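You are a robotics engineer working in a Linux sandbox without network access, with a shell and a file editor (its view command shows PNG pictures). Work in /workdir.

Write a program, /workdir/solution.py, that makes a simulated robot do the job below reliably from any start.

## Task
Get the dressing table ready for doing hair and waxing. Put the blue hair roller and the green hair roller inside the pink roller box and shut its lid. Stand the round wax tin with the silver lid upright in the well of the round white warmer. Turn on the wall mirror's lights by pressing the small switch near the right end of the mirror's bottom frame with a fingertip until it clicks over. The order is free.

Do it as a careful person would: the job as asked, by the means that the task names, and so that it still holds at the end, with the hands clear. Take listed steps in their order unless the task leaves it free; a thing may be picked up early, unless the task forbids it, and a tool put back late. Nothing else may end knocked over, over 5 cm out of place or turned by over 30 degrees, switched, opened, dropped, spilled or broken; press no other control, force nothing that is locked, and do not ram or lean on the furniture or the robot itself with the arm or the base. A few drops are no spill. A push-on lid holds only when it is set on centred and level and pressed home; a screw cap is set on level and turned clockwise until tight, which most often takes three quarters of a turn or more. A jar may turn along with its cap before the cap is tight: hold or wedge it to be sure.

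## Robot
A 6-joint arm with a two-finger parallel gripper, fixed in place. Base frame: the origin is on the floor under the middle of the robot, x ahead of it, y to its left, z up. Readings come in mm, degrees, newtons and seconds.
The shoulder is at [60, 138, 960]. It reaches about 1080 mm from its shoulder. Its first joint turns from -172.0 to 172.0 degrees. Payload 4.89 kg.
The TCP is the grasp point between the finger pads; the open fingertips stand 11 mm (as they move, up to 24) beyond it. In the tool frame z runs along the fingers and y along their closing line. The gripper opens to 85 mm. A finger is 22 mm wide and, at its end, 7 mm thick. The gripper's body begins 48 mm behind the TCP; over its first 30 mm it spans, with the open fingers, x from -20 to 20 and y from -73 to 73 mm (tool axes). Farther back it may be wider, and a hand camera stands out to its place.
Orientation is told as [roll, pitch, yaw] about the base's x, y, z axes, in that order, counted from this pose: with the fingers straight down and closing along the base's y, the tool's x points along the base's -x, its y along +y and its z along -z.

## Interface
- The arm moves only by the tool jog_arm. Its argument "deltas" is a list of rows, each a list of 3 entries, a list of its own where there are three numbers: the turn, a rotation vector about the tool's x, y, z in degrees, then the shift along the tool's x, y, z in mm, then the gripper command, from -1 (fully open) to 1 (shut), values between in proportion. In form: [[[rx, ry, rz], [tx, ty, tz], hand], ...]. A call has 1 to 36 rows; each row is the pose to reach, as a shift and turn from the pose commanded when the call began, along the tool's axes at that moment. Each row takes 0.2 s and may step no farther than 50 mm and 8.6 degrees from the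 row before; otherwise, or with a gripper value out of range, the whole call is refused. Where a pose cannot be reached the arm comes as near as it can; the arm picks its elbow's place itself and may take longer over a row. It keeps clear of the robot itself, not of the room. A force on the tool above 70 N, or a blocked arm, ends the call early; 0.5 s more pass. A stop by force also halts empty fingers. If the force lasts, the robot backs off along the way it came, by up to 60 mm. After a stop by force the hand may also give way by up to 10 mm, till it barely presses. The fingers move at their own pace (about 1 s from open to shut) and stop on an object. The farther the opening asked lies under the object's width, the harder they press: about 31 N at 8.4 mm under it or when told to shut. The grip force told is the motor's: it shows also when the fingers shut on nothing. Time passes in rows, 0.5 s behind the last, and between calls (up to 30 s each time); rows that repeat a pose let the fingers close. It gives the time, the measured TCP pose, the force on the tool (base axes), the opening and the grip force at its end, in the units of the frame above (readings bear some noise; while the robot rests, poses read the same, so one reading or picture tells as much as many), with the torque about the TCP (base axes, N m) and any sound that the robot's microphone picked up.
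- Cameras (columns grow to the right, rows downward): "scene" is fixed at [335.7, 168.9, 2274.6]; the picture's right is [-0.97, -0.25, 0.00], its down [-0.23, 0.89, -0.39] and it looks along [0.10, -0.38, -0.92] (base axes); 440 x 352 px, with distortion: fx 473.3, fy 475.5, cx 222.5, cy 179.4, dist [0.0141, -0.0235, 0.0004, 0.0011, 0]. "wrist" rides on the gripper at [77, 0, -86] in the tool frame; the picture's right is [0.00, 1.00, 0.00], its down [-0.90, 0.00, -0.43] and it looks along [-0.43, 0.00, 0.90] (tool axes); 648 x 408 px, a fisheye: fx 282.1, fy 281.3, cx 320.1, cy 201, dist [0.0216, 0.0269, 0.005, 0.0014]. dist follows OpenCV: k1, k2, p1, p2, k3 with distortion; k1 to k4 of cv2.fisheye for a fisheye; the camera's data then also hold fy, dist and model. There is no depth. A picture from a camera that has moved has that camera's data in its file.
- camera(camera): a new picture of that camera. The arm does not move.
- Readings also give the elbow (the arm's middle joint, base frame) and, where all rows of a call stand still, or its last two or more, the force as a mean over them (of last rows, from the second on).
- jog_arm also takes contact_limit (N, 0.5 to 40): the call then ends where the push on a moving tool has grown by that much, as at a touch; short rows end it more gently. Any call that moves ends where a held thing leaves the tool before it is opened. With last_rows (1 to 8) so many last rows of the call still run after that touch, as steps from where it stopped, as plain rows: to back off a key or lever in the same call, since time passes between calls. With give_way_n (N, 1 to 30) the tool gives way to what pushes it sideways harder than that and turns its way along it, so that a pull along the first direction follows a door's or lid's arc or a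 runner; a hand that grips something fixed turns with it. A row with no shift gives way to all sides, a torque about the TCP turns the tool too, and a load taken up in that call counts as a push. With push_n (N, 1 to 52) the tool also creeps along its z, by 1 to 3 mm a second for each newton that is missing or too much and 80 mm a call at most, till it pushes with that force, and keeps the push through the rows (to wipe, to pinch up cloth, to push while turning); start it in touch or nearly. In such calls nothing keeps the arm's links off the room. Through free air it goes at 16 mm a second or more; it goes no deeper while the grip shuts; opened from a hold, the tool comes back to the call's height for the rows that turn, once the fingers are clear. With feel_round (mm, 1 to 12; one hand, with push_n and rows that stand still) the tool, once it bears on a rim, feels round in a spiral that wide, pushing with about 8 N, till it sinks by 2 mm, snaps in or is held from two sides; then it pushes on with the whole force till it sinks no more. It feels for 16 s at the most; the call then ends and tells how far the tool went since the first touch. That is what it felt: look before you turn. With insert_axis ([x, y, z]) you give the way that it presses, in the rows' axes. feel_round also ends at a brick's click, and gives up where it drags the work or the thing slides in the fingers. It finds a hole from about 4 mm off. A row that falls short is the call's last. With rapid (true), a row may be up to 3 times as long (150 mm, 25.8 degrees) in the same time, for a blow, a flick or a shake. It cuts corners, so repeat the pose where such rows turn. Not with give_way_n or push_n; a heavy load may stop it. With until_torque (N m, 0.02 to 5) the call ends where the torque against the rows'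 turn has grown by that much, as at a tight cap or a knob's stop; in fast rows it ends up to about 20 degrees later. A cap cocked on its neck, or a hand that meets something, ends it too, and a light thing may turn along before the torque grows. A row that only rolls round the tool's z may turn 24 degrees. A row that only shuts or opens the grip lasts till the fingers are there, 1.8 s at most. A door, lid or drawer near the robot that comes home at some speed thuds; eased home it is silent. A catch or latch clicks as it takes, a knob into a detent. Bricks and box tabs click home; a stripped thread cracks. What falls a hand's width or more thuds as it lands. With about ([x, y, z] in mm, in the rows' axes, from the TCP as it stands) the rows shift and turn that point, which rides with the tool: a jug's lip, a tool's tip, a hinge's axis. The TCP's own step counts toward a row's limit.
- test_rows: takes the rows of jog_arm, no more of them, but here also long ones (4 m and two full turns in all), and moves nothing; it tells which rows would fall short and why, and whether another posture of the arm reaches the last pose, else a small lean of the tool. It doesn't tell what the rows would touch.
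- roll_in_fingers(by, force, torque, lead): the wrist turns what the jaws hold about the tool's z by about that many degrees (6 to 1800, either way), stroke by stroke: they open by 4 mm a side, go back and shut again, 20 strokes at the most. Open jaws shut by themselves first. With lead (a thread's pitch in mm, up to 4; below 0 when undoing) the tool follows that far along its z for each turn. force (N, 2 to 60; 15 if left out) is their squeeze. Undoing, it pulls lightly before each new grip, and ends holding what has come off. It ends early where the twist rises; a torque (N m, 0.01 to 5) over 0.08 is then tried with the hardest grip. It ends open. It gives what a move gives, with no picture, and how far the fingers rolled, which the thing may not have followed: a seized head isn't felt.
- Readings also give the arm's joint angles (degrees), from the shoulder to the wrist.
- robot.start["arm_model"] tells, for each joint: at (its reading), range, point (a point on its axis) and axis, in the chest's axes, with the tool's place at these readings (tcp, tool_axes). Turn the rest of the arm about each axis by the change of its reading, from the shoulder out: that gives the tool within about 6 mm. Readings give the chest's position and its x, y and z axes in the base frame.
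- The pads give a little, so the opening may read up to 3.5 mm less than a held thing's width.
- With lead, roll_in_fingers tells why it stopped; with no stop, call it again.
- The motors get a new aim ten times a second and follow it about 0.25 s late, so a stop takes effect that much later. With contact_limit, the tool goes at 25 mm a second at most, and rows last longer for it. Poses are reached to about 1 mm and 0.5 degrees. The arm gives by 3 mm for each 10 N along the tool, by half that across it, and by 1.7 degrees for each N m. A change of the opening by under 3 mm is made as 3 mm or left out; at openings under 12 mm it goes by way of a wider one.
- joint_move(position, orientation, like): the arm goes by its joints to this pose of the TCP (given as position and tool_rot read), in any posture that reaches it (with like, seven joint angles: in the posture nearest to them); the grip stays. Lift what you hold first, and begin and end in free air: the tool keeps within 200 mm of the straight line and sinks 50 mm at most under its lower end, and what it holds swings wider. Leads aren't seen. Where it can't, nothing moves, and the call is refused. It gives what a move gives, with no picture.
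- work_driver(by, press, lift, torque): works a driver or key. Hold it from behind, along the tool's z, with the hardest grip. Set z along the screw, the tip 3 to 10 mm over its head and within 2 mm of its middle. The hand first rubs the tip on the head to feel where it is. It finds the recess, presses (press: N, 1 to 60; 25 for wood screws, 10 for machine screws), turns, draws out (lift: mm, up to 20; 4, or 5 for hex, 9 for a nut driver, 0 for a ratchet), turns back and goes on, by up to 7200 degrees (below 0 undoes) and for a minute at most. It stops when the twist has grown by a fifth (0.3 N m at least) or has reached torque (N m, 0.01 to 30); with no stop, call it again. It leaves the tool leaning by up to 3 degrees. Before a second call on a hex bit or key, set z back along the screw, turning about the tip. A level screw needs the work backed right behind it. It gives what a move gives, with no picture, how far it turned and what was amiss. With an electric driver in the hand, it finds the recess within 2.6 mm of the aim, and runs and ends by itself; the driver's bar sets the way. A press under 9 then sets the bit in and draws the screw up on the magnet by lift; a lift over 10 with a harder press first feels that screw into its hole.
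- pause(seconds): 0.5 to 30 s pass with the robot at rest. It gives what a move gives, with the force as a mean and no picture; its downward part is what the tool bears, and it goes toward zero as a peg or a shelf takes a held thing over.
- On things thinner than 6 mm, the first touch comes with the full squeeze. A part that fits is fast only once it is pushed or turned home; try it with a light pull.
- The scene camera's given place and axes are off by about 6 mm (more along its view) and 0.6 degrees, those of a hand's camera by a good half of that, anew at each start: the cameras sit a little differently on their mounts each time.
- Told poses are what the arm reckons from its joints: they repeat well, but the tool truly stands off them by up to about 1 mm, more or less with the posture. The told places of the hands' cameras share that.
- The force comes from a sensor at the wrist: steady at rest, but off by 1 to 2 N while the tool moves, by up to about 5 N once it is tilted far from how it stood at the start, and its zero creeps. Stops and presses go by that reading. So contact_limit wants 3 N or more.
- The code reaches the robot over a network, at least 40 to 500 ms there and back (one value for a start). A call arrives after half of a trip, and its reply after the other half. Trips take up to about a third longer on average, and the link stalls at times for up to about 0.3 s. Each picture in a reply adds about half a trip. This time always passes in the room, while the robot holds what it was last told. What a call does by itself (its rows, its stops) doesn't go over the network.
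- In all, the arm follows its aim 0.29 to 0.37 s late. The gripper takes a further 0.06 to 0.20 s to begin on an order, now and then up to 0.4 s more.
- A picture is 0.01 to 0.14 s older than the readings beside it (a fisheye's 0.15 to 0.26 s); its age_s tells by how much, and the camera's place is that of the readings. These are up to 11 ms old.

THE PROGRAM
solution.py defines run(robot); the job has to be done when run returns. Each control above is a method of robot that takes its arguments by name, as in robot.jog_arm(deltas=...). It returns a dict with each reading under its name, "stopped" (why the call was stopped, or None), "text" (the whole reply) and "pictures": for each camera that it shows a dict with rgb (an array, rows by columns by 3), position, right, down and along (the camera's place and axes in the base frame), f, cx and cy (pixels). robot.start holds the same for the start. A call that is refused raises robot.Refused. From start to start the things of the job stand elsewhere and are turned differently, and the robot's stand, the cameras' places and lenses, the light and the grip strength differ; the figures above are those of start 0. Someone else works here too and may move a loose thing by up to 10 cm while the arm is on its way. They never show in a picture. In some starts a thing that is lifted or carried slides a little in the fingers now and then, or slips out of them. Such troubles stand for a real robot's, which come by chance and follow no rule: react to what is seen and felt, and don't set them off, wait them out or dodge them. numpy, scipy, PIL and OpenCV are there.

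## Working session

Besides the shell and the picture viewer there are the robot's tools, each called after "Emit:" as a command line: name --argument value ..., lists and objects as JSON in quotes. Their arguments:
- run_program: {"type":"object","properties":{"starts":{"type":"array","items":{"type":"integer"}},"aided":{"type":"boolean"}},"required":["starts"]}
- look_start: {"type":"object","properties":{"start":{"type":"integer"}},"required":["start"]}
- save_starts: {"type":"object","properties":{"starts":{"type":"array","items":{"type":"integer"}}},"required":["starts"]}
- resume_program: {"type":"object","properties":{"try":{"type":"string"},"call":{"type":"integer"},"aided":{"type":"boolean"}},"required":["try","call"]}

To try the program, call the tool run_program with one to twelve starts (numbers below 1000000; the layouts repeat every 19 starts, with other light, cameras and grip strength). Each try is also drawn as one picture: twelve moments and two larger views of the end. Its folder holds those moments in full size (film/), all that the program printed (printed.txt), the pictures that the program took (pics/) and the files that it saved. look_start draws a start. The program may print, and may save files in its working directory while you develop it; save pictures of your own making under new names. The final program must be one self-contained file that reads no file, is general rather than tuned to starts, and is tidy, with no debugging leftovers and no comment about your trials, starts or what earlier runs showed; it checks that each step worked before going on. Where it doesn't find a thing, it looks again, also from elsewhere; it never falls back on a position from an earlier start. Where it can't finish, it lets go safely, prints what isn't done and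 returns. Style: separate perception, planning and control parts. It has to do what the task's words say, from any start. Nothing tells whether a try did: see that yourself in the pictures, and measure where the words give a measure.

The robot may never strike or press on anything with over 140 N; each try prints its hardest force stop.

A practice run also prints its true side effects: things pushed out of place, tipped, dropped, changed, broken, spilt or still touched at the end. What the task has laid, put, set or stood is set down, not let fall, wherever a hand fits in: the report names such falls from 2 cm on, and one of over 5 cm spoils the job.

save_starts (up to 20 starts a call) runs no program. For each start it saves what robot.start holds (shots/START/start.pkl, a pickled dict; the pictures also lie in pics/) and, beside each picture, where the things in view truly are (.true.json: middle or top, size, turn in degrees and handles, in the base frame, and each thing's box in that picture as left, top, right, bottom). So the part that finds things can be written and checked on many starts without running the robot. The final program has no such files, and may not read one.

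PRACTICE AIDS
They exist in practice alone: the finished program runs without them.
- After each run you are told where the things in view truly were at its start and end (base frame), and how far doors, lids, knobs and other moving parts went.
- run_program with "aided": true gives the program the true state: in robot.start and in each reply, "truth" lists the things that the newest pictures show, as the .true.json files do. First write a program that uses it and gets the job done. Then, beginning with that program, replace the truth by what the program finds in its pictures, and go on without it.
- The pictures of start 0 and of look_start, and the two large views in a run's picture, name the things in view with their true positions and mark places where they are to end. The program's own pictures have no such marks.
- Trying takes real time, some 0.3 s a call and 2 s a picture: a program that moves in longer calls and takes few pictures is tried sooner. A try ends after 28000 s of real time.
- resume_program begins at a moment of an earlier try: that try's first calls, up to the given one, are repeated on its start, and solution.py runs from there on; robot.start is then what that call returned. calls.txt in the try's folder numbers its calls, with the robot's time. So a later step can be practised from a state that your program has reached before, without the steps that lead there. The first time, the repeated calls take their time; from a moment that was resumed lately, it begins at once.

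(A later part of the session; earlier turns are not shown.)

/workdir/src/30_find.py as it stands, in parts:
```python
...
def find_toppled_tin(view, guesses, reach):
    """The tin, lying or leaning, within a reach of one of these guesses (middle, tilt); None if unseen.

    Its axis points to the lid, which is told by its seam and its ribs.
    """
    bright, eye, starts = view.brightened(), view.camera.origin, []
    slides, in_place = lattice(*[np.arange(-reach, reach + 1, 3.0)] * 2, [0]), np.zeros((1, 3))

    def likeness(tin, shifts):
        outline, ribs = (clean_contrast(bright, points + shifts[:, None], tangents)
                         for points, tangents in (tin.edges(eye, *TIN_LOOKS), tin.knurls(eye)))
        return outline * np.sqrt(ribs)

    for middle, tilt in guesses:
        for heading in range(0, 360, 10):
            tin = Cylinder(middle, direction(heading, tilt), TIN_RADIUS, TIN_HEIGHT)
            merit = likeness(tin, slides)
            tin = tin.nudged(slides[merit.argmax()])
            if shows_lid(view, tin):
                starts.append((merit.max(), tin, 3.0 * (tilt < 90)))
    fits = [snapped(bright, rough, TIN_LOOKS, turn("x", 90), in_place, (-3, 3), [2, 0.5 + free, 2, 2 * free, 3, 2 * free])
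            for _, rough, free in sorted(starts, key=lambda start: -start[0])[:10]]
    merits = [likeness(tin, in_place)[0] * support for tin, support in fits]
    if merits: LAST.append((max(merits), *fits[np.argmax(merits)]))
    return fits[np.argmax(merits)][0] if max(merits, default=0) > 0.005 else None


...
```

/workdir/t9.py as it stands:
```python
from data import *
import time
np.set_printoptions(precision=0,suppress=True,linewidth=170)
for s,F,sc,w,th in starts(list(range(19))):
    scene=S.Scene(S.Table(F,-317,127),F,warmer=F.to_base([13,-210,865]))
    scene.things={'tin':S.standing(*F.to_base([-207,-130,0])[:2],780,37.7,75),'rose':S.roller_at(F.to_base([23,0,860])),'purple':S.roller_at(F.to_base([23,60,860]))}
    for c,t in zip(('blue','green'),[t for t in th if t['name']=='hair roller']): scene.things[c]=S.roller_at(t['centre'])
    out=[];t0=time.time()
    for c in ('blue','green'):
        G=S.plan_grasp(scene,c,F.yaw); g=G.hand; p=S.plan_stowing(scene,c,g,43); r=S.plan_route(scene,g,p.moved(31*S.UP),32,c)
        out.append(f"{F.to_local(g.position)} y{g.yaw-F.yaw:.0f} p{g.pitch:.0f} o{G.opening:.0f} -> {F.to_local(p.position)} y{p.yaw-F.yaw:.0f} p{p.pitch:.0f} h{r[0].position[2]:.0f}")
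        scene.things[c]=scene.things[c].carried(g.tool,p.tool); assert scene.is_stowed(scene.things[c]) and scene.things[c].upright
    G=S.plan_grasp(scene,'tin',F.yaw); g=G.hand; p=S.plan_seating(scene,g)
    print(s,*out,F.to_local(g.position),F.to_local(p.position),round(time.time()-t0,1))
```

```bash
cd /workdir; cat src/40_plan.py
```

```text
# ======================================================================================
# Planning
# ======================================================================================

HOVER_Z = TABLE_Z + 135.0
PAD_DEPTH = 14.0  # how far from the fingertips' end a thing is gripped
RELEASE_PLAY = 12.0  # how much the fingers open to let go
MOST_YAW, MOST_PITCH = 125.0, 48.0  # how far the hand turns from facing the wall, and leans, to handle things
AMPLE, TIGHT = 15.0, 1.5  # gaps beside the hand: the one aimed for and the least allowed


class Setback(Exception):
    """A step did not go as planned."""


@dataclass
class Hand:
    """A pose of the TCP whose closing line is level; negative pitch points the fingers ahead."""
    position: np.ndarray
    yaw: float
    pitch: float = 0.0

    @classmethod
    def of(cls, tool):
        yaw = np.degrees(np.arctan2(-tool.axes[0, 1], tool.axes[1, 1]))
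        ahead, _, rise = turn("z", -yaw) @ tool.axes[:, 2]
        return cls(tool.origin, yaw, np.degrees(np.arctan2(-ahead, -rise)))

    @classmethod
    def within(cls, frame, place, yaw=0.0, pitch=0.0):
        return cls(frame.to_base(place), frame.yaw + yaw, pitch)

    @property
    def tool(self):
        return Pose(self.position, turn("z", self.yaw) @ turn("y", self.pitch) @ FINGERS_DOWN)

    def moved(self, shift):
        return replace(self, position=self.position + shift)

    def at_height(self, height):
        return replace(self, position=np.r_[self.position[:2], height])

    def bringing(self, point):
        """The pose that brings a point of the tool frame to this pose's position."""
        return self.moved(-self.tool.axes @ point)

    def towards(self, goal, step, swing=7.0):
        """Poses on the straight way to a goal, no more than a step and a swing apart."""
        yaw, pitch = goal.yaw - self.yaw, goal.pitch - self.pitch
        count = max(np.linalg.norm(goal.position - self.position) / step, np.hypot(yaw, pitch) / swing, 1)
        return [Hand(self.position + (goal.position - self.position) * share, self.yaw + yaw * share, self.pitch + pitch * share)
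                for share in np.linspace(0, 1, int(np.ceil(count)) + 1)[1:]]


@dataclass
class Grasp:
    hand: Hand
    width: float  # of the thing between the pads
    opening: float  # on the way down to it


def hand_points(opening):
    """Points on the fingers, body, camera and wrist, in the tool frame."""
    blocks = [*hand_blocks(opening), np.array([(38, -35, -135), (105, 35, -72)])]
    grids = [lattice(*(np.linspace(a, b, 3) for a, b in zip(low, high))) for low, high in blocks]
    half = np.linspace(0, 9, 4) + opening / 2
    tips = lattice(np.linspace(-11, 11, 7), np.r_[half, -half], [tip_reach(opening)])
    wrist = [circle(np.array([0, 0, z]), radius, count=12)[0] for z, radius in ((-165, 46), (-205, 62), (-280, 62))]
    return np.vstack([*grids, tips, *wrist])


def obstacles(scene, without=None):
    """All that the hand must not touch. Whatever lies beyond the table's left and back edges counts as solid."""
    table, box, far = scene.table, scene.box, 3000.0
    wall_u, wall_v = TRAY_DEPTH + TRAY_WALL + 1, TRAY_WIDTH + TRAY_WALL + 1
    shapes = [Block(table.frame, (-far, -far, 0), (far, far, TABLE_Z)),
              Block(table.frame, (-far, table.left + 15, 0), (far, far, far)),
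              Block(table.frame, (table.front + TABLE_DEPTH - 25, -far, 0), (far, far, far)),
              Block(box, (BOX_FRONT, -BOX_SIDE, TABLE_Z), (BOX_BACK, BOX_SIDE, TRAY_FLOOR)),
              Block(box, (BOX_FRONT - 22, -72, TABLE_Z), (BOX_FRONT, -38, LEDGE_TOP - 8)),
              Block(lid_frame(box, scene.lid_angle), (-LID_LENGTH - LID_TAB, -BOX_SIDE, 0), (0, BOX_SIDE, LID_HEIGHT))]
    for side in (-1, 1):
        (u0, u1), (v0, v1) = sorted((side * TRAY_DEPTH, side * wall_u)), sorted((side * TRAY_WIDTH, side * wall_v))
        shapes += [Block(box, (u0, -wall_v, TRAY_FLOOR), (u1, wall_v, TRAY_RIM)),
                   Block(box, (-wall_u, v0, TRAY_FLOOR), (wall_u, v1, TRAY_RIM))]
    if scene.warmer is not None:
        shapes += [standing(*scene.warmer[:2], TABLE_Z, WARMER_RADIUS + 3, WARMER_TOP - TABLE_Z),
                   Block(level_frame(*scene.warmer[:2], table.frame.yaw), (-WARMER_RADIUS - 24, -14, TABLE_Z), (0, 14, TABLE_Z + 54))]
    return shapes + [thing for name, thing in scene.things.items() if name != without]


def gaps(shapes, clouds):
    """The least distance of each cloud of points from each shape: clouds by shapes."""
    return np.stack([shape.distance(clouds).min(axis=-1) for shape in shapes], axis=-1)


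def crowding(gap):
    """The cost of these gaps: nothing where all are ample, a great deal where one is too tight."""
    return (np.maximum(AMPLE - gap, 0) ** 2).sum(axis=-1) + 1e4 * np.maximum(TIGHT - gap, 0).sum(axis=-1)


def lookouts(scene):
    """Poses from which the hand camera sees the box and the table round it."""
    return [Hand.within(scene.box, place, yaw, pitch) for place, yaw, pitch in (
        ((-170, -110, TABLE_Z + 320), 0, 10), ((-60, -130, TABLE_Z + 300), 0, 10), ((-190, -10, TABLE_Z + 260), 20, 5),
        ((-130, -300, TABLE_Z + 300), 0, 10), ((40, -200, TABLE_Z + 300), -20, -10), ((-100, -520, TABLE_Z + 320), 0, 0))]


def tray_lookouts(scene):
    return [Hand.within(scene.box, (u, v, TABLE_Z + 220)) for u, v in ((-10, -10), (-40, -60), (10, 30))]


def well_lookouts(scene):
    return [Hand(scene.warmer + scene.table.frame.axes @ offset, scene.table.frame.yaw + yaw)
            for offset, yaw in (((0, 0, 110), 0), ((50, -30, 150), -30), ((20, 0, 190), 30))]


def plan_route(scene, start, goal, opening, load=None):
    """Poses that lead to a goal: straight if that is clear, else up, across and down, no higher than needed."""
    points = hand_points(opening)
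    if load is not None:
        points = np.vstack([points, start.tool.to_local(scene.things[load].skin())])
    shapes = obstacles(scene, without=load)

    def gap(first, last):
        return gaps(shapes, np.array([hand.tool.to_base(points) for hand in [first, *first.towards(last, 15, 10)]])).min()

    if gap(start, goal) > 2 * AMPLE:
        return [goal]
    best = None
    for height in max(start.position[2], goal.position[2]) + np.arange(0, 200, 8.0):
        route = [start.at_height(height), goal.at_height(height), goal]
        room = min(gap(*route[:2]), AMPLE - 2)
        if best is None or room > best[0] + 0.5:
            best = room, route
        if room >= AMPLE - 2:
            break
    if best[0] < 0:
        raise Setback("there is no clear way for the hand")
    return best[1]


def roller_grips(roller, square):
    """Ways to grip a roller: the pose of the pads' middle, the width there, and a cost for the less sure ways."""
    if roller.upright:
        ways = [(roller.top - 12 * roller.axis, yaw, 2 * roller.radius, 0) for yaw in square + np.arange(-100, 101, 10)]
    else:
        heading, middle = np.degrees(np.arctan2(roller.axis[1], roller.axis[0])), roller.centre + 3 * UP
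        ways = [(middle + along * roller.axis, yaw, 2 * roller.radius, 1.5 * abs(along))
                for along in (0, -10, 10, -19, 19) for yaw in heading + 180 * np.arange(-2, 3)]
        if abs(roller.axis[2]) < 0.2:
            ways += [(middle, yaw, roller.length, 80) for yaw in heading + 90 + 180 * np.arange(-2, 2)]
    return [(Hand(place, yaw, pitch), width, doubt + 1.2 * abs(pitch))
            for place, yaw, width, doubt in ways for pitch in (0, -12, 12, -22, 22)]


def tin_grips(tin, square):
    """The same for the tin. The hand leans with a toppled tin as far as it can, so that it can stand it up."""
    if tin.upright:
        turns = [(yaw, 0.0, 0.0) for yaw in square + np.arange(-100, 101, 10)]
    else:
        heading, tilt = np.degrees([np.arctan2(tin.axis[1], tin.axis[0]), np.arccos(tin.axis[2])])
        turns = [(heading + 180 * half, (min(tilt, MOST_PITCH) - less) * (-1) ** half, 20 * less)
                 for half in range(-2, 3) for less in range(0, 41, 8)]
    return [(Hand(tin.lid - depth * tin.axis, yaw, pitch), 2 * tin.radius, doubt + 30 * (16 - depth))
            for depth in (16, 9) for yaw, pitch, doubt in turns]


def plan_grasp(scene, name, near_yaw):
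    """The grasp with which the hand comes straight down on a thing with the most room."""
    square, grasps, likings = scene.table.frame.yaw, [], []
    for pads, width, doubt in (tin_grips if name == "tin" else roller_grips)(scene.things[name], square):
        for play in (24, 12) if abs(pads.yaw - square) <= MOST_YAW else ():
            grasps.append(Grasp(pads.bringing([0, 0, tip_reach(width) - PAD_DEPTH]), width, min(width + play, FULL_OPENING)))
            likings.append(doubt + 0.1 * abs(pads.yaw - near_yaw) + 6 * (24 - play))
    points = {opening: hand_points(opening) for opening in {grasp.opening for grasp in grasps}}
    clouds = np.array([grasp.hand.tool.to_base(points[grasp.opening]) for grasp in grasps])
    gap = np.min([gaps(obstacles(scene, without=name), clouds + rise * UP) for rise in (0, 18, 45)], axis=0)
    best = np.argmin(crowding(gap) + likings)
    if gap[best].min() < 0.3:
        raise Setback("there is no room for the fingers")
    return grasps[best]


def plan_hover(scene, name, grasp):
    """A pose for a close look at a thing with open fingers: over its grasp, or as far to the right of that as need be."""
    height = max(HOVER_Z, scene.things[name].rims()[:, 2].max() + 75)
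    over = replace(grasp.hand, pitch=0.0 if name == "tin" else grasp.hand.pitch).at_height(height)
    shifts = np.outer(np.arange(0, 100, 5.0), -scene.table.frame.axes[:, 1])
    clear = gaps(obstacles(scene), over.tool.to_base(hand_points(FULL_OPENING)) + shifts[:, None]).min(axis=1) > 2 * TIGHT
    return over.moved(shifts[clear.argmax()])


def squared_pitch(hand, thing):
    """The pitch nearest to straight down at which a held thing stands upright or lies level."""
    across, between_pads, along = thing.axis @ hand.tool.axes
    return 0.0 if abs(between_pads) > 0.7 else (45 - np.degrees(np.arctan2(across, along))) % 90 - 45


def resting(pose, body, floor):
    """The pose over or under this one at which the lowest of these points of the tool frame touches a floor."""
    return pose.moved(UP * (floor - pose.tool.to_base(body)[:, 2].min()))


def plan_stowing(scene, name, hand, opening):
    """The pose at which the held roller rests in the tray with the most room for it and the fingers."""
    roller, box = scene.things[name], scene.box
    pitch, centre = squared_pitch(hand, roller), hand.tool.to_local(roller.centre)
    body, fingers = hand.tool.to_local(roller.skin()[::2]), hand_points(opening)
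    shapes, options, costs = obstacles(scene, without=name), [], []
    spots = lattice(np.arange(-36, 37, 6), np.arange(-72, 73, 6), [0])
    for yaw in (0, -45, 45, -90, 90):
        pose = resting(Hand.within(box, (0, 0, 0), yaw, pitch).bringing(centre), body, TRAY_FLOOR)
        lid_room = lid_gap(box.to_local(pose.tool.to_base(body)) + spots[:, None]).min(axis=1)
        fitting, lid_room = spots[lid_room > 8], lid_room[lid_room > 8]
        cloud = np.vstack([pose.tool.to_base(body) + (TIGHT + 1) * UP, pose.tool.to_base(fingers)])
        gap = gaps(shapes, cloud + (fitting @ box.axes.T)[:, None])
        options += [(pose.moved(box.axes @ spot), least) for spot, least in zip(fitting, gap.min(axis=1))]
        # Keeping left of the middle, by the rollers already there, leaves the wider room for the next one.
        liking = 0.1 * abs(pose.yaw - hand.yaw) + 0.1 * abs(yaw) + 0.15 * np.abs(fitting[:, 1] - 30)
        costs += list(crowding(np.c_[gap, lid_room]) + liking)
    if not costs or options[np.argmin(costs)][1] < 0.3:
        raise Setback("there is no room in the box")
    return options[np.argmin(costs)][0]


def plan_seating(scene, hand):
    """The pose at which the held tin stands in the middle of the well, with the most room for the hand."""
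    tin, square = scene.things["tin"], scene.table.frame.yaw
    across, _, along = tin.axis @ hand.tool.axes
    pitch = np.clip(np.degrees(np.arctan2(across, -along)), -MOST_PITCH, MOST_PITCH)
    middle, body = hand.tool.to_local(tin.centre - 15 * tin.axis), hand.tool.to_local(tin.rims())
    yaws = np.r_[hand.yaw, square + np.arange(-120, 121, 15)]
    options = [resting(Hand(scene.warmer, yaw, pitch).bringing(middle), body, WELL_FLOOR) for yaw in yaws]
    clouds = np.array([option.tool.to_base(hand_points(FULL_OPENING)) for option in options])
    gap = gaps(obstacles(replace(scene, warmer=None), without="tin"), clouds)
    return options[np.argmin(crowding(gap - 2 * AMPLE) + 0.1 * np.abs(yaws - hand.yaw) + np.maximum(np.abs(yaws - square), 45))]


LID_PITCH = -25.0  # leans the hand away from the wall and the mirror


def pushing_edge(frame, place):
    """The pose in which the lowest edge of the shut, leaning fingertips is at a place."""
    return Hand(place, frame.yaw, LID_PITCH).bringing([11, 0, tip_reach(0)])


def plan_lid_stroke(box):
    """Poses that draw the lid by its tab from behind its open place until it is nearly shut."""
    tab = [-LID_LENGTH - 7, 0, LID_HEIGHT + 1]
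    return [pushing_edge(box, lid_frame(box, angle).to_base(tab)) for angle in np.linspace(LID_OPEN + 8, 5, 18)]


def plan_lid_press(box):
    """The pose in which the fingertips just touch the front of the shut lid."""
    return pushing_edge(box, lid_frame(box, 0).to_base([-LID_LENGTH + 20, 0, LID_HEIGHT]))


def mirror_lookouts(table):
    """Pairs of poses, one over the other, from which the hand camera faces the wall."""
    return [[Hand.within(table.frame, (table.front + 220, table.left - TABLE_WIDTH / 2 + aside, TABLE_Z + rise), pitch=-60)
             for rise in rises] for aside, rises in ((0, (370, 490)), (-130, (330, 450)), (130, (420, 540)))]


def switch_lookouts(mirror, switch):
    return [Hand(switch + mirror.axes @ offset, mirror.yaw, -65) for offset in ((-115, -30, 25), (-150, -45, 35), (-130, 30, 30))]


def fingertip_pose(mirror, place):
    """The pose in which the shut fingertips, pointing at the mirror, end at a place."""
    return Hand(place, mirror.yaw, -78).bringing([0, 0, tip_reach(0) + 2.3])
```

```bash
cd /workdir; cat src/60_job.py
```

```text
# ======================================================================================
# The job
# ======================================================================================

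class Job:
    """The steps of the job. Each looks first, acts, checks its result and raises Setback if that is wanting."""

    def __init__(self, robot):
        self.arm, self.start = Arm(robot), robot.start
        self.scene, self.tray_known = None, False
        self.held, self.fallen = None, set()  # the name and the grasp of the thing in the fingers; things that slipped
        self.unlit_glare, self.switch_clicked = None, False

    # ---- getting about and looking ----

    def travel(self, goal, opening=FULL_OPENING):
        self.arm.move(*plan_route(self.scene, self.arm.hand, goal, FULL_OPENING), opening=opening)

    def look_from(self, pose):
        self.travel(pose)
        return self.arm.look()

    def sight_box(self):
        """The box's rough frame, from the first pictures or from more with the hand turned about."""
        pictures, first = self.start["pictures"], self.arm.hand
        box = spot_box([View(pictures["scene"]), self.arm.view_of(pictures["wrist"])])
        for yaw, pitch in ((0, -20), (45, -20), (-45, -20), (90, -15), (-90, -15)):
            if box is not None:
                break
            self.arm.move(Hand(first.position, yaw, pitch))
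            box = spot_box([self.arm.look_from_above(), self.arm.look()])
        if box is None:
            raise Setback("the roller box is not to be seen")
        return box

    def survey(self):
        """Find the box, the table, the warmer and the loose things."""
        scene = Scene(None, self.sight_box())
        for pose in lookouts(scene):
            self.arm.move(pose)
            view = self.arm.look()
            if scene.refit_box(view) is not None and scene.table is None:
                scene.table = find_table(view, scene.box)
            if scene.table is not None:
                self.scene = scene
                scene.warmer = find_warmer(view, scene.table)
                scene.refresh(view)
                if scene.warmer is not None:
                    return
        if self.scene is None:
            raise Setback("the table is not to be made out")

    def search(self, name):
        """Find a loose thing afresh, from one lookout after another."""
        self.scene.things.pop(name, None)
        for pose in lookouts(self.scene) + tray_lookouts(self.scene):
            view = self.look_from(pose)
            self.scene.refresh(view, but=name)
            if self.scene.find(view, name) is not None:
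                return
        raise Setback("it is not to be seen")

    # ---- handling loose things ----

    def hover_over(self, name):
        """Come to rest over a thing, following it if it has moved, and give the grasp for it."""
        yaw = self.scene.table.frame.yaw
        for _ in range(5):
            expected = self.scene.things[name]
            over = plan_hover(self.scene, name, plan_grasp(self.scene, name, yaw))
            view = self.look_from(over)
            self.scene.refresh(view, but=name)
            thing, yaw = self.scene.find(view, name), over.yaw
            if thing is None:
                self.search(name)
            elif np.linalg.norm(thing.centre - expected.centre) < 12 and (name != "tin" or thing.axis @ expected.axis > 0.9):
                return plan_grasp(self.scene, name, yaw)
        raise Setback("it was not where it had been seen")

    def take(self, name, grasp):
        """Come down on a thing from above, grip it, and feel its weight just off the ground."""
        arm = self.arm
        clear = grasp.hand.at_height(self.scene.things[name].rims()[:, 2].max() + tip_reach(grasp.opening) + 10)
        arm.move(*plan_route(self.scene, arm.hand, clear, grasp.opening), speed=CARRYING, opening=grasp.opening)
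        unloaded = arm.force
        if arm.feel(grasp.hand):
            raise Setback("the fingers met something on the way down")
        arm.set_opening(grasp.width - 10)
        if not arm.holds(grasp.width):
            raise Setback("the fingers did not close on it")
        self.held = name, grasp
        self.move_held(arm.hand.moved(6 * UP), speed=SLOW)
        load = arm.force - unloaded + (TIN_WEIGHT if name == "tin" else 0) * UP
        if abs(load[2]) > 2 or np.linalg.norm(load) > 4:
            raise Setback("it does not hang freely and whole in the fingers")

    def move_held(self, *goals, speed):
        name, before = self.held[0], self.arm.tool
        try:
            self.arm.move(*goals, speed=speed)
        finally:
            self.scene.things[name] = self.scene.things[name].carried(before, self.arm.tool)
        if not self.arm.holds(self.held[1].width):
            raise Setback("it slipped out of the fingers")

    def carry(self, goal):
        """Take the held thing to a pose and look at it there. Gives the view and how far it has shifted in the fingers."""
        arm, name = self.arm, self.held[0]
        self.move_held(*plan_route(self.scene, arm.hand, goal, arm.width, load=name), speed=CARRYING)
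        view, expected = arm.look(), self.scene.things[name]
        seen = find_held_tin(view, expected) if name == "tin" else find_held_roller(view, name, expected)
        self.scene.things[name] = seen = seen or expected
        return view, np.linalg.norm(seen.centre - expected.centre) + np.linalg.norm(seen.axis - expected.axis) * seen.length / 2

    def set_down(self, goal, slack):
        """Lower the held thing until it rests and let go. False, and lifted again, if it stops more than a slack too high."""
        arm, (name, grasp) = self.arm, self.held
        above = goal.at_height(arm.hand.position[2])
        self.move_held(above, speed=CARRYING)
        short = arm.land(goal, beyond=8)
        self.scene.things[name] = self.scene.things[name].carried(above.tool, arm.tool)
        if short is None or short > slack or not arm.holds(grasp.width):
            self.move_held(above, speed=2 * SLOW)
            return False
        self.release(7 if name == "tin" else RELEASE_PLAY)
        return True

    def release(self, play):
        """Open the fingers by this much and draw them up off the thing."""
        arm = self.arm
        arm.set_opening(min(arm.width + play, FULL_OPENING))
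        self.held = None
        arm.move(arm.hand.moved(45 * UP), speed=3 * SLOW)

    def put_back(self):
        """Lower the held thing to where it came from or, failing that, straight down."""
        arm, (name, grasp) = self.arm, self.held
        if arm.holds(grasp.width) and np.linalg.norm(arm.hand.position - grasp.hand.position) > 15:
            with suppress(Setback):
                self.carry(grasp.hand.moved(30 * UP))
        if arm.holds(grasp.width):
            with suppress(Setback):
                arm.land(arm.hand.at_height(min(grasp.hand.position[2], arm.hand.position[2] - 2)), beyond=60)
        if not arm.holds(grasp.width):
            self.fallen.add(name)
        del self.scene.things[name]
        self.held = None

    def let_go(self):
        """After a setback: put down what is held and draw the hand clear."""
        arm = self.arm
        if self.held is not None:
            self.put_back()
        if arm.hand.pitch < -45:
            arm.move(arm.hand.moved(-50 * arm.tool.axes[:, 2]), speed=3 * SLOW)
        elif arm.hand.position[2] < HOVER_Z + 80:
            self.release(RELEASE_PLAY)

    def has_fallen(self, name):
        """Tells, once, that a thing slipped: even if it fell into its place, it is then set down there properly."""
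        fell = name in self.fallen
        self.fallen.discard(name)
        return fell

    # ---- the steps ----

    def inspect_tray(self, expecting=None):
        """See exactly where the box stands and what is in it, from more sides if an expected roller is not made out."""
        scene = self.scene
        for pose in tray_lookouts(scene):
            view = self.look_from(pose)
            box = scene.refit_box(view)
            scene.refresh(view, but=expecting)
            roller = expecting and scene.find(view, expecting)
            if box is not None and (expecting is None or roller is not None and scene.is_stowed(roller)):
                return
        raise Setback("the box is not to be made out" if expecting is None else "it is not seen inside the box")

    def lower_into_tray(self, colour):
        scene, arm = self.scene, self.arm
        place = plan_stowing(scene, colour, arm.hand, arm.width + RELEASE_PLAY)
        for _ in range(5):
            view, shift = self.carry(place.moved((TRAY_RIM - TRAY_FLOOR + AMPLE) * UP))
            if scene.box_has_moved(view):
                raise Setback("the box has been moved")
            if shift > 6:
                place = plan_stowing(scene, colour, arm.hand, arm.width + RELEASE_PLAY)
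            elif self.set_down(place, slack=12):
                return
        raise Setback("it did not come to rest in the box")

    def stow_roller(self, colour):
        scene, fell = self.scene, self.has_fallen(colour)
        if colour not in scene.things:
            self.search(colour)
        if fell or not scene.is_stowed(scene.things[colour]):
            if not self.tray_known:
                self.inspect_tray()
            self.tray_known = False
            grasp = self.hover_over(colour)
            if fell or not scene.is_stowed(scene.things[colour]):
                self.take(colour, grasp)
                self.lower_into_tray(colour)
        del scene.things[colour]
        self.inspect_tray(expecting=colour)
        self.tray_known = True

    def shut_lid(self):
        scene, arm = self.scene, self.arm
        stroke, press = plan_lid_stroke(scene.box), plan_lid_press(scene.box)
        over_tab = stroke[0].moved(-55 * stroke[0].tool.axes[:, 2])
        self.travel(over_tab, opening=0.0)
        if arm.feel(stroke[0]):
            raise Setback("the fingers met something behind the lid")
        arm.move(*stroke[1:-3], speed=3 * SLOW)
        arm.feel(*stroke[-3:], touch=8.0)
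        arm.move(arm.hand.moved(25 * UP), press.at_height(arm.hand.position[2] + 25), speed=CARRYING)
        short = arm.land(press, beyond=12, touch=8.0)
        arm.move(press.moved(50 * UP), speed=CARRYING)
        view = self.look_from(tray_lookouts(scene)[0].moved(40 * UP))
        if short is None or short > 4 or lid_cover(view, scene.box, 0) <= lid_cover(view, scene.box, LID_OPEN):
            raise Setback("the lid did not come down all the way")
        scene.lid_angle = 0.0

    def lower_into_well(self):
        scene, arm = self.scene, self.arm
        for _ in range(3):
            view, _ = self.carry(plan_seating(scene, arm.hand).moved((WARMER_TOP - WELL_FLOOR + AMPLE) * UP))
            if abs(arm.hand.pitch) < 20:  # from a hand that leans more, the tin hides the rim
                rim = fit_warmer(view, scene.warmer, hidden=scene.things["tin"])
                if rim is None:
                    raise Setback("the warmer is not where it was seen")
                scene.warmer = rim
            if self.set_down(plan_seating(scene, arm.hand), slack=22):
                return
        raise Setback("it did not go down into the well")

    def seat_tin(self):
        scene = self.scene
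        self.locate_warmer()
        self.search("tin")
        if self.has_fallen("tin") or not scene.is_seated(scene.things["tin"]):
            self.take("tin", self.hover_over("tin"))
            self.lower_into_well()
        for pose in well_lookouts(scene):
            tin = scene.find(self.look_from(pose), "tin")
            if tin is not None and scene.is_seated(tin):
                return
        raise Setback("it is not seen standing in the well")

    def locate_warmer(self):
        """See where the warmer stands now. If a fallen tin covers its rim, it is taken to be where it was."""
        for pose in lookouts(self.scene):
            rim = find_warmer(self.look_from(pose), self.scene.table)
            if rim is not None:
                self.scene.warmer = rim
                return
        if self.scene.warmer is None:
            raise Setback("the warmer is not to be seen")

    def find_switch(self):
        """The mirror's frame, the switch's foot, and the pose and view from which that was seen close up."""
        for poses in mirror_lookouts(self.scene.table):
            views = [self.look_from(pose) for pose in poses]
            mirror = find_mirror(views, self.scene.table)
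            rough = None if mirror is None else find_switch(views[0], mirror)
            for pose in [] if rough is None else switch_lookouts(mirror, rough):
                view = self.look_from(pose)
                switch = find_switch(view, mirror)
                if switch is not None:
                    return mirror, switch, pose, view
        raise Setback("the mirror's switch is not to be seen")

    def flip_switch(self, mirror, switch, side):
        """Push the switch's lever over from one side (1: the left) with a fingertip; tells whether it clicked."""
        arm, ahead, aside = self.arm, mirror.axes[:, 0], side * mirror.axes[:, 1]
        beside = fingertip_pose(mirror, switch + 32 * aside)
        arm.move(beside.moved(-40 * ahead), beside.moved(-22 * ahead), opening=0.0)
        short = arm.land(beside, beyond=15)
        if short is None:
            raise Setback("the fingertip did not find the mirror's frame")
        beside = beside.moved(-(short + 5) * ahead)
        arm.move(beside, speed=SLOW)
        for gap in np.arange(14, -3, -2.0):
            blocked = arm.feel(beside.moved((gap - 32) * aside), speed=2 * CREEPING, touch=7.0)
            clicked = arm.clicked
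            if clicked or blocked or arm.force @ aside > 8:
                break
        arm.move(beside, beside.moved(-50 * ahead), speed=3 * SLOW)
        return clicked

    def light_mirror(self):
        mirror, switch, pose, view = self.find_switch()
        self.unlit_glare = self.unlit_glare or glare(view, mirror)
        for side in (1, -1):
            self.switch_clicked = self.switch_clicked or self.flip_switch(mirror, switch, side)
            if glare(self.look_from(pose), mirror) > 1.12 * self.unlit_glare:
                return
        raise Setback("the bulbs are not seen to be lit")

    def attempt(self, what, step, *details, tries=3):
        """Try a step a few times, letting go safely after each setback; tells whether it worked."""
        for _ in range(tries):
            try:
                step(*details)
                return True
            except Setback as setback:
                print(f"{what}: {setback}")
            try:
                self.let_go()
            except Setback as setback:
                print(f"letting go: {setback}")
        return False


def run(robot):
    job = Job(robot)
    if not job.attempt("survey", job.survey, tries=2):
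        print("Not done: rollers, lid, wax tin and mirror lights.")
        return
    rollers = {f"{colour} roller": (job.stow_roller, colour) for colour in ROLLERS_TO_STOW}
    left = {**rollers, "lid": (job.shut_lid,), "wax tin": (job.seat_tin,), "mirror lights": (job.light_mirror,)}
    # A step that fails comes up again after the others, which may have made room for it.
    for _ in range(4):
        for what, step in list(left.items()):
            if not (what == "lid" and rollers.keys() & left.keys()) and job.attempt(what, *step):
                del left[what]
    job.attempt("withdrawing", job.travel, lookouts(job.scene)[0])
    print("Not done: " + ", ".join(left) + "." if left else "All done.")
```

```bash
cd /workdir; cat t28.py topple.py top.sh build.sh devtail.py quick.py; ls runs
```

```text
from t27 import *
from multiprocessing import Pool
def one(a):
    run,k,p,m,F,t=a
    sc=S.Scene(S.Table(F,-317,125),F,0.,F.to_base([13,-210,865])); v=load(p,85,m); S.LAST.clear()
    r=sc._fallen_tin(v); d=np.linalg.norm(v.camera.origin-t.centre); aw=t.centre[2]>890 or not t.upright
    def err(r): return f"{np.linalg.norm(r.centre-t.centre):.0f}mm/{np.degrees(np.arccos(min(1,r.axis@t.axis))):.0f}deg"
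    return run,k,aw,round(d),r and err(r),[(round(x[0]*1000,1),round(x[2],2),err(x[1])) for x in S.LAST]
if __name__=='__main__':
    jobs=[]
    for run in sys.argv[2:]:
        seen=[]
        for k,p,m,F,t in samples(run):
            aw=t.centre[2]>890 or not t.upright
            key=np.r_[json.load(open(p[:-4]+'.json'))['position'],t.centre]
            if aw!=(sys.argv[1]=='pos') or any(np.abs(key-x).max()<8 for x in seen): continue
            seen.append(key); jobs.append((run,k,p,m,F,t))
    with Pool(8) as P: R=P.map(one,jobs)
    if sys.argv[1]=='pos':
        for r in R:
            if r[4] or r[3]<380: print(r[0][:3]+r[0][9:],r[1],r[3],r[4],*[' '.join(map(str,x))+';' for x in r[5]])
    else:
        print(len(R),'negatives'); 
        for r in R:
            if r[4]: print(r)
        print(sorted([(float(x[0]),float(x[1])) for r in R for x in r[5]])[::-1][:15])

# ---- development only: topples the tin on purpose, several times ----
def _topple(job, rng, where):
    job.locate_warmer(); job.search("tin"); job.take("tin", job.hover_over("tin"))
    arm, F = job.arm, job.scene.table.frame
    yaw, sign = F.yaw + rng.uniform(-90, 90), rng.choice([-1, 1])
    centre = arm.tool.to_local(job.scene.things["tin"].centre)
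    if where == "table":
        goal = Hand(F.to_base([rng.uniform(-235, -185), rng.uniform(-130, -20), TABLE_Z + 53]), yaw, 55 * sign).bringing(centre)
        if sign > 0: goal = replace(goal, yaw=F.yaw + rng.uniform(-90, 20))
    elif where == "well":
        goal = Hand(np.r_[job.scene.warmer[:2], 872], F.yaw + (rng.uniform(-90, 90) if sign < 0 else rng.uniform(-110, -60)), rng.uniform(30, 42) * sign).bringing(centre)
    else:
        a = rng.uniform(0, 6.28); goal = Hand(np.r_[job.scene.warmer[:2] + 42 * np.array([np.cos(a), np.sin(a)]), 903], F.yaw).bringing(centre)
    job.move_held(*plan_route(job.scene, arm.hand, goal.moved((65 if where == "well" else 20) * UP), arm.width, load="tin"), speed=CARRYING)
    arm.land(goal, beyond=10); job.release(10); job.scene.things.pop("tin"); _p("   TOPPLED", where)
_seat = Job.seat_tin
def _seat_many(s):
    if "rng" not in _J: _J["rng"] = np.random.default_rng(int(abs(s.start["joint angles"][1] * 1000 + s.start["position"][0] * 10)) + SEED)
    while WHERE:
        where = WHERE.pop(0)
        if not s.attempt("toppling", _topple, s, _J["rng"], where, tries=1): continue
        ok = s.attempt("recover " + where, _seat, s)
        print(where, "ok" if ok else "FAILED")
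        if not ok: raise KeyboardInterrupt
Job.seat_tin = _seat_many
Job.light_mirror = lambda s: None
_run2 = run
def run(robot):
    try: _run2(robot)
    except KeyboardInterrupt: print("gave up")
sh build.sh dev; echo "$1" >> solution.py; cat topple.py >> solution.py; python3 -c "import solution"; rm -f log.txt
cat src/*.py > sol_dev.py
if [ "$1" = dev ]; then cat src/*.py devtail.py > solution.py; else cat src/*.py > solution.py; fi


# ---- development logging (not part of the final program) ----
import time as _time
_L = open("log.txt", "w"); _J = {}
def _p(*a):
    print(f"[{_J.get('clock',0):5.1f} c{_J.get('n',0)}]", *a, file=_L, flush=True)
def _loc(p):
    j = _J.get("job"); F = _J.get("F") or (j.scene.table.frame if j and j.scene else None)
    return (F.to_local(p) if F else np.asarray(p)).round(1).tolist()
def _fmt(r):
    if isinstance(r, Cylinder): return f"{_loc(r.centre)} tilt {np.degrees(np.arccos(min(1,abs(r.axis[2])))):.0f}"
    if isinstance(r, Grasp): return f"{_fmt(r.hand)} w{r.width:.0f} o{r.opening:.0f}"
    if isinstance(r, Hand): return f"{_loc(r.position)} y{r.yaw:.0f} p{r.pitch:.0f}"
    if isinstance(r, Pose): return f"{_loc(r.origin)} y{r.yaw:.2f}"
    if isinstance(r, np.ndarray): return str(_loc(r))
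    if isinstance(r, tuple): return " ".join(map(_fmt, r))
    if isinstance(r, (float, np.floating)): return f"{r:.2f}"
    return "" if isinstance(r, (View, Scene, Job, Arm, Table)) else str(r)
def _wrap(owner, name, args=True):
    f = owner[name] if isinstance(owner, dict) else getattr(owner, name)
    def g(*a, **k):
        t = _time.process_time(); r = f(*a, **k); t = _time.process_time() - t
        _p(name, *[x for x in a if isinstance(x, str)], "->", _fmt(r), f"({t:.1f}s)" if t > .3 else ""); return r
    owner.__setitem__(name, g) if isinstance(owner, dict) else setattr(owner, name, g)
for _n in "find_held_roller find_held_tin fit_warmer fit_box find_mirror find_switch glare lid_cover plan_grasp plan_stowing plan_seating".split(): _wrap(globals(), _n)
_wrap(Scene, "find"); _wrap(Arm, "land")
class _Robot:
    def __init__(s, r): s.r, s.start, s.Refused, s.seen = r, r.start, r.Refused, {}; s.truth(r.start)
    def truth(s, x):
        for t in x.get("truth") or []:
            if t["name"] == "roller box" and "F" not in _J: _J["F"] = level_frame(t["top"][0], t["top"][1], t["yaw"] + 90)
        out = []
        for t in x.get("truth") or []:
            if t["name"] in ("hair roller", "honey wax tin", "honey wax tin lid", "hot roller box", "wax warmer"):
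                key = (t["name"], *t["centre"], t.get("tilt"))
                if key not in s.seen: s.seen[key] = 1; out.append(f"{t['name'][-6:]} {[round(c) for c in _loc(t['centre'])]} t{t.get('tilt')}")
        if out: _p("   TRUE", "; ".join(out))
    def jog_arm(s, **k):
        x = s.r.jog_arm(**k); _J["clock"] = x["clock"]; _J["n"] = _J.get("n", 0) + 1
        heard = x["text"].split("heard:")[1].split("\n")[0][:60] if "heard:" in x["text"] else ""
        stop = "" if not x["stopped"] else "touch" if "as was asked" in x["stopped"] else x["stopped"]
        if stop or heard or abs(x["grip_force"]) > 3: _p("   jog", _loc(x["position"]), "w", x["grip_width"], x["grip_force"], "F", x["ft_force"], stop, heard)
        return x
    def camera(s, **k):
        x = s.r.camera(**k); _J["n"] = _J.get("n", 0) + 1; s.truth(x); return x
    def __getattr__(s, n): return getattr(s.r, n)
_init, _run = Job.__init__, run
def _i(s, r): _J["job"] = s; _init(s, r)
Job.__init__ = _i
def run(robot): _run(_Robot(robot))

# ---- development only: give up at the first failed search for the tin, skip the mirror ----
_search = Job.search
def _s(s, name):
    try: return _search(s, name)
    except Setback:
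        if name == "tin": raise KeyboardInterrupt
        raise
Job.search = _s
Job.light_mirror = lambda s: None
_run2 = run
def run(robot):
    try: _run2(robot)
    except KeyboardInterrupt: print("gave up")
002_start1
003_start1
004_start1
005_start1
006_start0
006_start3
006_start5
006_start7
008_start1
009_start0
010_start1
010_start2
010_start3
010_start4
010_start5
010_start6
011_start10
011_start11
011_start12
011_start13
011_start14
011_start15
011_start16
011_start17
011_start18
011_start7
011_start8
011_start9
012_start17
013_start13
013_start15
013_start17
013_start8
014_start38
014_start39
014_start40
014_start41
014_start42
014_start43
014_start44
014_start45
014_start46
014_start47
015_start15
015_start17
015_start3
015_start9
016_start0
016_start1
016_start2
016_start4
016_start5
016_start6
017_start1
017_start2
017_start7
```

```bash
cd /workdir; export OMP_NUM_THREADS=1; sed -i 's/max(merits, default=0) > 0.005/max(merits, default=0) > 0.006/' src/30_find.py; sh build.sh dev; nproc; cat t27.py | head -40; time python3 t28.py neg 016_start0 016_start2 011_start7 011_start8 011_start9 011_start10 011_start12 011_start13 011_start15 010_start1 010_start4 2>&1 | tail -30
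```

```text
1
from data import *
import re,sys,time
def samples(run):
    """(call, view, true tin) for pictures after a topple"""
    P,F,m=runpics(run); tr={}; body=lid=None
    for l in open(f'runs/{run}/log.txt'):
        if 'TRUE' in l:
            k=int(re.search(r' c(\d+)\]',l)[1]); a=re.search(r'ax tin (\[.*?\])',l); b=re.search(r'in lid (\[.*?\])',l)
            if a: body=np.array(eval(a[1]),float)
            if b: lid=np.array(eval(b[1]),float)
            if body is not None and lid is not None: tr[k]=(body,lid)
    jogs=[int(re.search(r' c(\d+)\]',l)[1]) for l in open(f'runs/{run}/log.txt') if 'find_held' in l]
    for k in P:
        ks=[x for x in tr if x<=k]
        if not ks or k in jogs: continue
        b,l=tr[max(ks)]; ax=S.unit(l-b)
        yield k,P[k],m,F,S.Cylinder(F.to_base(b+1.5*ax),F.axes@ax,37.7,75)
if __name__=='__main__':
    ims=[]
    for run in sys.argv[1:]:
        n=0
        for k,p,m,F,t in samples(run):
            if t.upright or n>=5: continue
            v=load(p,85,m); n+=1
            ims.append(crop(v,t.centre,sc=np.linalg.norm(v.camera.origin-t.centre)/190,size=250))
        while len(ims)%5: ims.append(0*ims[0])
    grid(ims,5)
136 negatives
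('010_start1', 73, False, 225, '14mm/28deg', [(np.float64(6.6), np.float64(0.77), '14mm/28deg')])
[(6.6, 0.77), (5.9, 0.72), (5.8, 0.57), (5.1, 0.54), (4.9, 0.6), (4.8, 0.48), (4.4, 0.51), (4.3, 0.49), (4.0, 0.6), (4.0, 0.53), (3.9, 0.47), (3.7, 0.44), (3.4, 0.4), (3.3, 0.58), (3.3, 0.52)]
real	5m52.983s
user	11m25.526s
sys	0m1.196s
```

```bash
cd /workdir; export OMP_NUM_THREADS=1; time python3 t9.py 2>&1 | tail -25; sh top.sh 'SEED=0; WHERE=["table","well","rim","table","table"]'
```

```text
0 [-178.  -11.  840.] y0 p0 o56 -> [-24.  30. 889.] y0 p0 h920 [-140.   94.  839.] y90 p-12 o56 -> [-25. -31. 888.] y45 p-12 h967 [-207. -130.  840.] [  13. -210.  875.] 3.3
1 [-134.    5.  840.] y-20 p0 o56 -> [-24.  30. 889.] y0 p0 h920 [-133.  -76.  840.] y20 p0 o56 -> [-24. -48. 889.] y0 p0 h920 [-207. -130.  840.] [  13. -210.  875.] 2.8
2 [-281.    3.  840.] y0 p0 o56 -> [-24.  30. 889.] y0 p0 h920 [-191.  -37.  840.] y40 p0 o56 -> [-24. -30. 889.] y45 p0 h920 [-207. -130.  840.] [  13. -210.  875.] 2.8
3 [-140.  -12.  840.] y-10 p0 o56 -> [-24.  30. 889.] y0 p0 h920 [-104. -157.  840.] y-10 p0 o56 -> [-24. -48. 889.] y0 p0 h920 [-207. -130.  840.] [  13. -210.  875.] 2.8
4 [-135.   62.  840.] y0 p0 o56 -> [-24.  30. 889.] y0 p0 h920 [-288. -111.  840.] y0 p0 o56 -> [-24. -48. 889.] y0 p0 h928 [-207. -130.  840.] [  13. -210.  875.] 3.3
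5 [-221.   80.  839.] y60 p-12 o56 -> [-26.  30. 888.] y0 p-12 h919 [-258.  -53.  840.] y-20 p0 o56 -> [-24. -48. 889.] y0 p0 h920 [-207. -130.  840.] [  13. -210.  875.] 2.9
6 [-175.   53.  840.] y0 p0 o56 -> [-24.  30. 889.] y0 p0 h920 [-288.  -91.  840.] y0 p0 o56 -> [-24. -48. 889.] y0 p0 h928 [-207. -130.  840.] [  13. -210.  875.] 2.9
7 [-191.   34.  840.] y0 p0 o56 -> [-24.  30. 889.] y0 p0 h920 [-139.    6.  840.] y-10 p0 o56 -> [-24. -48. 889.] y0 p0 h920 [-207. -130.  840.] [  13. -210.  875.] 3.0
8 [-272.   64.  840.] y0 p0 o56 -> [-24.  30. 889.] y0 p0 h920 [-127.   -2.  839.] y-20 p12 o56 -> [-23. -55. 888.] y-45 p12 h919 [-207. -130.  840.] [  13. -210.  875.] 2.7
9 [-148.   68.  840.] y40 p0 o56 -> [-24.  30. 889.] y0 p0 h920 [-152.  -53.  840.] y20 p0 o56 -> [-24. -48. 889.] y0 p0 h920 [-207. -130.  840.] [  13. -210.  875.] 3.3
10 [-245.   71.  839.] y40 p-12 o56 -> [-26.  30. 888.] y0 p-12 h919 [-263.  -23.  840.] y0 p0 o56 -> [-24. -48. 889.] y0 p0 h920 [-207. -130.  840.] [  13. -210.  875.] 2.7
11 [-192.  -49.  840.] y70 p0 o56 -> [-24.  30. 889.] y0 p0 h920 [-231.    9.  840.] y0 p0 o56 -> [-24. -48. 889.] y0 p0 h920 [-207. -130.  840.] [  13. -210.  875.] 3.0
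12 [-185.  -23.  840.] y30 p0 o56 -> [-24.  30. 889.] y0 p0 h920 [-278. -112.  840.] y0 p0 o56 -> [-24. -48. 889.] y0 p0 h928 [-207. -130.  840.] [  13. -210.  875.] 2.8
13 [-280.   69.  840.] y40 p0 o56 -> [-24.  30. 889.] y0 p0 h920 [-132.   20.  840.] y0 p0 o56 -> [-24. -48. 889.] y0 p0 h920 [-207. -130.  840.] [  13. -210.  875.] 3.1
14 [-156.   78.  839.] y60 p-12 o56 -> [-26.  30. 888.] y0 p-12 h919 [-175.  -25.  840.] y20 p0 o56 -> [-24. -48. 889.] y0 p0 h920 [-207. -130.  840.] [  13. -210.  875.] 2.9
15 [-277.  -81.  840.] y-10 p0 o56 -> [-24.  30. 889.] y0 p0 h920 [-223.  -42.  840.] y-50 p0 o56 -> [-24. -48. 889.] y0 p0 h920 [-207. -130.  840.] [  13. -210.  875.] 2.9
16 [-151.   -9.  840.] y0 p0 o56 -> [-24.  30. 889.] y0 p0 h920 [-213.   23.  840.] y0 p0 o56 -> [-24. -48. 889.] y0 p0 h920 [-207. -130.  840.] [  13. -210.  875.] 2.8
17 [-177.   91.  839.] y70 p-12 o56 -> [-26.  30. 888.] y0 p-12 h919 [-296. -192.  840.] y0 p0 o56 -> [-24. -48. 889.] y0 p0 h928 [-207. -130.  840.] [  13. -210.  875.] 3.0
18 [-180.  -46.  840.] y40 p0 o56 -> [-24.  30. 889.] y0 p0 h920 [-271.   70.  839.] y40 p-12 o56 -> [-25. -31. 888.] y45 p-12 h919 [-207. -130.  840.] [  13. -210.  875.] 2.8
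real	0m57.635s
user	0m56.382s
sys	0m1.226s
```

Emit:
run_program --starts '[1,2,7]' --aided true

```text
start 1: the program ran to its end; ended at 664 s after 225 calls; force stops 0; side effects: wax tin tipped; picture: runs/018_start1/film.png
truly, at the start (base frame, mm): hair roller middle [453.0, 495.0, 811.0], turned -142.0 degrees; roller box top [587.0, 490.0, 827.0], turned -90.0 degrees; hair roller middle [454.0, 414.0, 811.0], turned -103.0 degrees; roller box lid middle [695.0, 490.0, 903.0], turned to 100.0 degrees (shut 0.0, open 100.0); honey wax tin middle [380.0, 360.0, 816.0], turned -90.0 degrees; wax warmer well top [600.0, 280.0, 815.0], turned -90.0 degrees; mirror light switch middle [762.0, -137.0, 1110.0], turned to -0.0 degrees (shut 0.0, open 40.0)
truly, at the end (base frame, mm): hair roller middle [552.0, 517.0, 860.0], turned -142.0 degrees; roller box top [587.0, 490.0, 827.0], turned -90.0 degrees; hair roller middle [561.0, 443.0, 860.0], turned -120.0 degrees; roller box lid middle [585.0, 490.0, 882.0], turned to -0.0 degrees (shut 0.0, open 100.0); honey wax tin middle [327.0, 417.0, 817.0], turned 127.0 degrees; wax warmer well top [600.0, 278.0, 815.0], turned -90.0 degrees; mirror light switch middle [762.0, -137.0, 1110.0], turned to -0.0 degrees (shut 0.0, open 40.0); honey wax tin lid middle [301.0, 398.0, 818.0], turned 127.0 degrees; roller box switch middle [482.0, 433.0, 805.0], turned to 0.0 degrees (shut 0.0, open 40.0); wax warmer dial middle [517.0, 277.0, 820.0], turned to 0.0 degrees (shut 0.0, open 180.0); hair roller middle [610.0, 490.0, 860.0], turned -90.0 degrees; press-on nail stand middle [360.0, 230.0, 789.0], turned -10.0 degrees; hot roller box middle [570.0, 490.0, 812.0], turned -90.0 degrees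; hair roller middle [610.0, 550.0, 860.0], turned -90.0 degrees; wax warmer middle [600.0, 278.0, 822.0], turned -90.0 degrees; curling clamp middle [466.0, 105.0, 822.0], turned to -0.0 degrees (shut 0.0, open 18.0)
truly, parts that move: roller box lid turns from 0 (shut) to 100 (open) degrees: 100 at the start, -0 to 100 on the way, -0 at the end; mirror light switch turns from 0 (shut) to 40 (open) degrees: -0 at the start, -0 to -0 on the way, -0 at the end; wax warmer dial turns from 0 (shut) to 180 (open) degrees: 0 at the start, 0 to 0 on the way, 0 at the end; curling clamp turns from 0 (shut) to 18 (open) degrees: -0 at the start, -0 to -0 on the way, -0 at the end; roller box switch turns from 0 (shut) to 40 (open) degrees: 0 at the start, 0 to 0 on the way, 0 at the end; wide dresser drawer slides from 0 (shut) to 336 (open) mm: 0 at the start, 0 to 0 on the way, 0 at the end; curling iron key slides from 0 (shut) to 3 (open) mm: -0 at the start, -0 to -0 on the way, -0 at the end
table ok
well ok
rim ok
recover table: it was not where it had been seen
recover table: it was not where it had been seen
recover table: it was not where it had been seen
table FAILED
gave up

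start 2: the program ran to its end; ended at 544 s after 225 calls; force stops 0; side effects: none; picture: runs/018_start2/film.png
truly, at the start (base frame, mm): hair roller middle [600.0, 98.0, 811.0], turned -1.0 degrees; roller box top [797.0, -103.0, 827.0], turned -135.0 degrees; hair roller middle [636.0, 6.0, 811.0], turned 166.0 degrees; roller box lid middle [873.0, -180.0, 903.0], turned to 100.0 degrees (shut 0.0, open 100.0); honey wax tin middle [559.0, -49.0, 816.0], turned -135.0 degrees; wax warmer well top [658.0, -262.0, 815.0], turned -135.0 degrees
truly, at the end (base frame, mm): hair roller middle [803.0, -65.0, 860.0], turned 0.0 degrees; roller box top [797.0, -103.0, 827.0], turned -135.0 degrees; hair roller middle [759.0, -107.0, 860.0], turned 163.0 degrees; roller box lid middle [795.0, -102.0, 882.0], turned to -0.0 degrees (shut 0.0, open 100.0); honey wax tin middle [658.0, -260.0, 851.0], turned 28.0 degrees; honey wax tin lid middle [658.0, -260.0, 883.0], turned 28.0 degrees; roller box switch middle [682.0, -69.0, 805.0], turned to 0.0 degrees (shut 0.0, open 40.0); wax warmer dial middle [600.0, -203.0, 820.0], turned to 0.0 degrees (shut 0.0, open 180.0); hair roller middle [813.0, -120.0, 860.0], turned -135.0 degrees; hot roller box middle [785.0, -92.0, 812.0], turned -135.0 degrees; hair roller middle [856.0, -78.0, 860.0], turned -135.0 degrees; press-on nail stand middle [453.0, -127.0, 789.0], turned -55.0 degrees; wax warmer middle [658.0, -262.0, 822.0], turned -135.0 degrees; curling clamp middle [439.0, -291.0, 822.0], turned to -0.0 degrees (shut 0.0, open 18.0); hot roller box cord middle [894.0, -177.0, 835.0]; curling iron middle [444.0, -295.0, 797.0], turned -135.0 degrees
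truly, parts that move: roller box lid turns from 0 (shut) to 100 (open) degrees: 100 at the start, -0 to 100 on the way, -0 at the end; wax warmer dial turns from 0 (shut) to 180 (open) degrees: 0 at the start, 0 to 0 on the way, 0 at the end; curling clamp turns from 0 (shut) to 18 (open) degrees: -0 at the start, -0 to -0 on the way, -0 at the end; roller box switch turns from 0 (shut) to 40 (open) degrees: 0 at the start, 0 to 0 on the way, 0 at the end; wide dresser drawer slides from 0 (shut) to 336 (open) mm: 0 at the start, 0 to 0 on the way, 0 at the end; curling iron key slides from 0 (shut) to 3 (open) mm: -0 at the start, -0 to -0 on the way, -0 at the end
table ok
well ok
rim ok
table ok
recover table: it does not hang freely and whole in the fingers
table ok
All done.

start 7: the program ran to its end; ended at 390 s after 187 calls; force stops 0; side effects: none; picture: runs/018_start7/film.png
truly, at the start (base frame, mm): hair roller middle [721.0, 91.0, 811.0], turned 55.0 degrees; roller box top [832.0, -68.0, 827.0], turned -135.0 degrees; hair roller middle [738.0, 34.0, 811.0], turned -18.0 degrees; roller box lid middle [909.0, -145.0, 903.0], turned to 100.0 degrees (shut 0.0, open 100.0); honey wax tin middle [594.0, -14.0, 816.0], turned -135.0 degrees; wax warmer well top [693.0, -226.0, 815.0], turned -135.0 degrees; mirror light switch middle [513.0, -635.0, 1110.0], turned to -0.0 degrees (shut 0.0, open 40.0)
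truly, at the end (base frame, mm): hair roller middle [835.0, -31.0, 860.0], turned 57.0 degrees; roller box top [832.0, -68.0, 827.0], turned -135.0 degrees; hair roller middle [781.0, -85.0, 860.0], turned -6.0 degrees; roller box lid middle [831.0, -67.0, 882.0], turned to -0.0 degrees (shut 0.0, open 100.0); honey wax tin middle [693.0, -227.0, 851.0], turned -77.0 degrees; honey wax tin lid middle [693.0, -227.0, 883.0], turned -77.0 degrees; roller box switch middle [717.0, -34.0, 805.0], turned to 0.0 degrees (shut 0.0, open 40.0); wax warmer dial middle [635.0, -168.0, 820.0], turned to 0.0 degrees (shut 0.0, open 180.0); hair roller middle [849.0, -85.0, 860.0], turned -135.0 degrees; hair roller middle [891.0, -42.0, 860.0], turned -135.0 degrees; hot roller box middle [820.0, -56.0, 812.0], turned -135.0 degrees; press-on nail stand middle [488.0, -92.0, 789.0], turned -55.0 degrees; wax warmer middle [693.0, -226.0, 822.0], turned -135.0 degrees; curling clamp middle [475.0, -255.0, 822.0], turned to -0.0 degrees (shut 0.0, open 18.0); hot roller box cord middle [929.0, -141.0, 835.0]; curling iron middle [479.0, -260.0, 797.0], turned -135.0 degrees
truly, parts that move: roller box lid turns from 0 (shut) to 100 (open) degrees: 100 at the start, -0 to 100 on the way, -0 at the end; mirror light switch turns from 0 (shut) to 40 (open) degrees: -0 at the start, -0 to -0 on the way, -0 at the end; wax warmer dial turns from 0 (shut) to 180 (open) degrees: 0 at the start, 0 to 0 on the way, 0 at the end; curling clamp turns from 0 (shut) to 18 (open) degrees: -0 at the start, -0 to -0 on the way, -0 at the end; roller box switch turns from 0 (shut) to 40 (open) degrees: 0 at the start, 0 to 0 on the way, 0 at the end; wide dresser drawer slides from 0 (shut)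 to 336 (open) mm: 0 at the start, 0 to 0 on the way, 0 at the end; lower right linen door turns from 0 (shut) to 100 (open) degrees: 0 at the start, 0 to 0 on the way, 0 at the end; curling iron key slides from 0 (shut) to 3 (open) mm: -0 at the start, -0 to -0 on the way, -0 at the end
table ok
well ok
rim ok
toppling: there is no clear way for the hand
table ok
All done.
```

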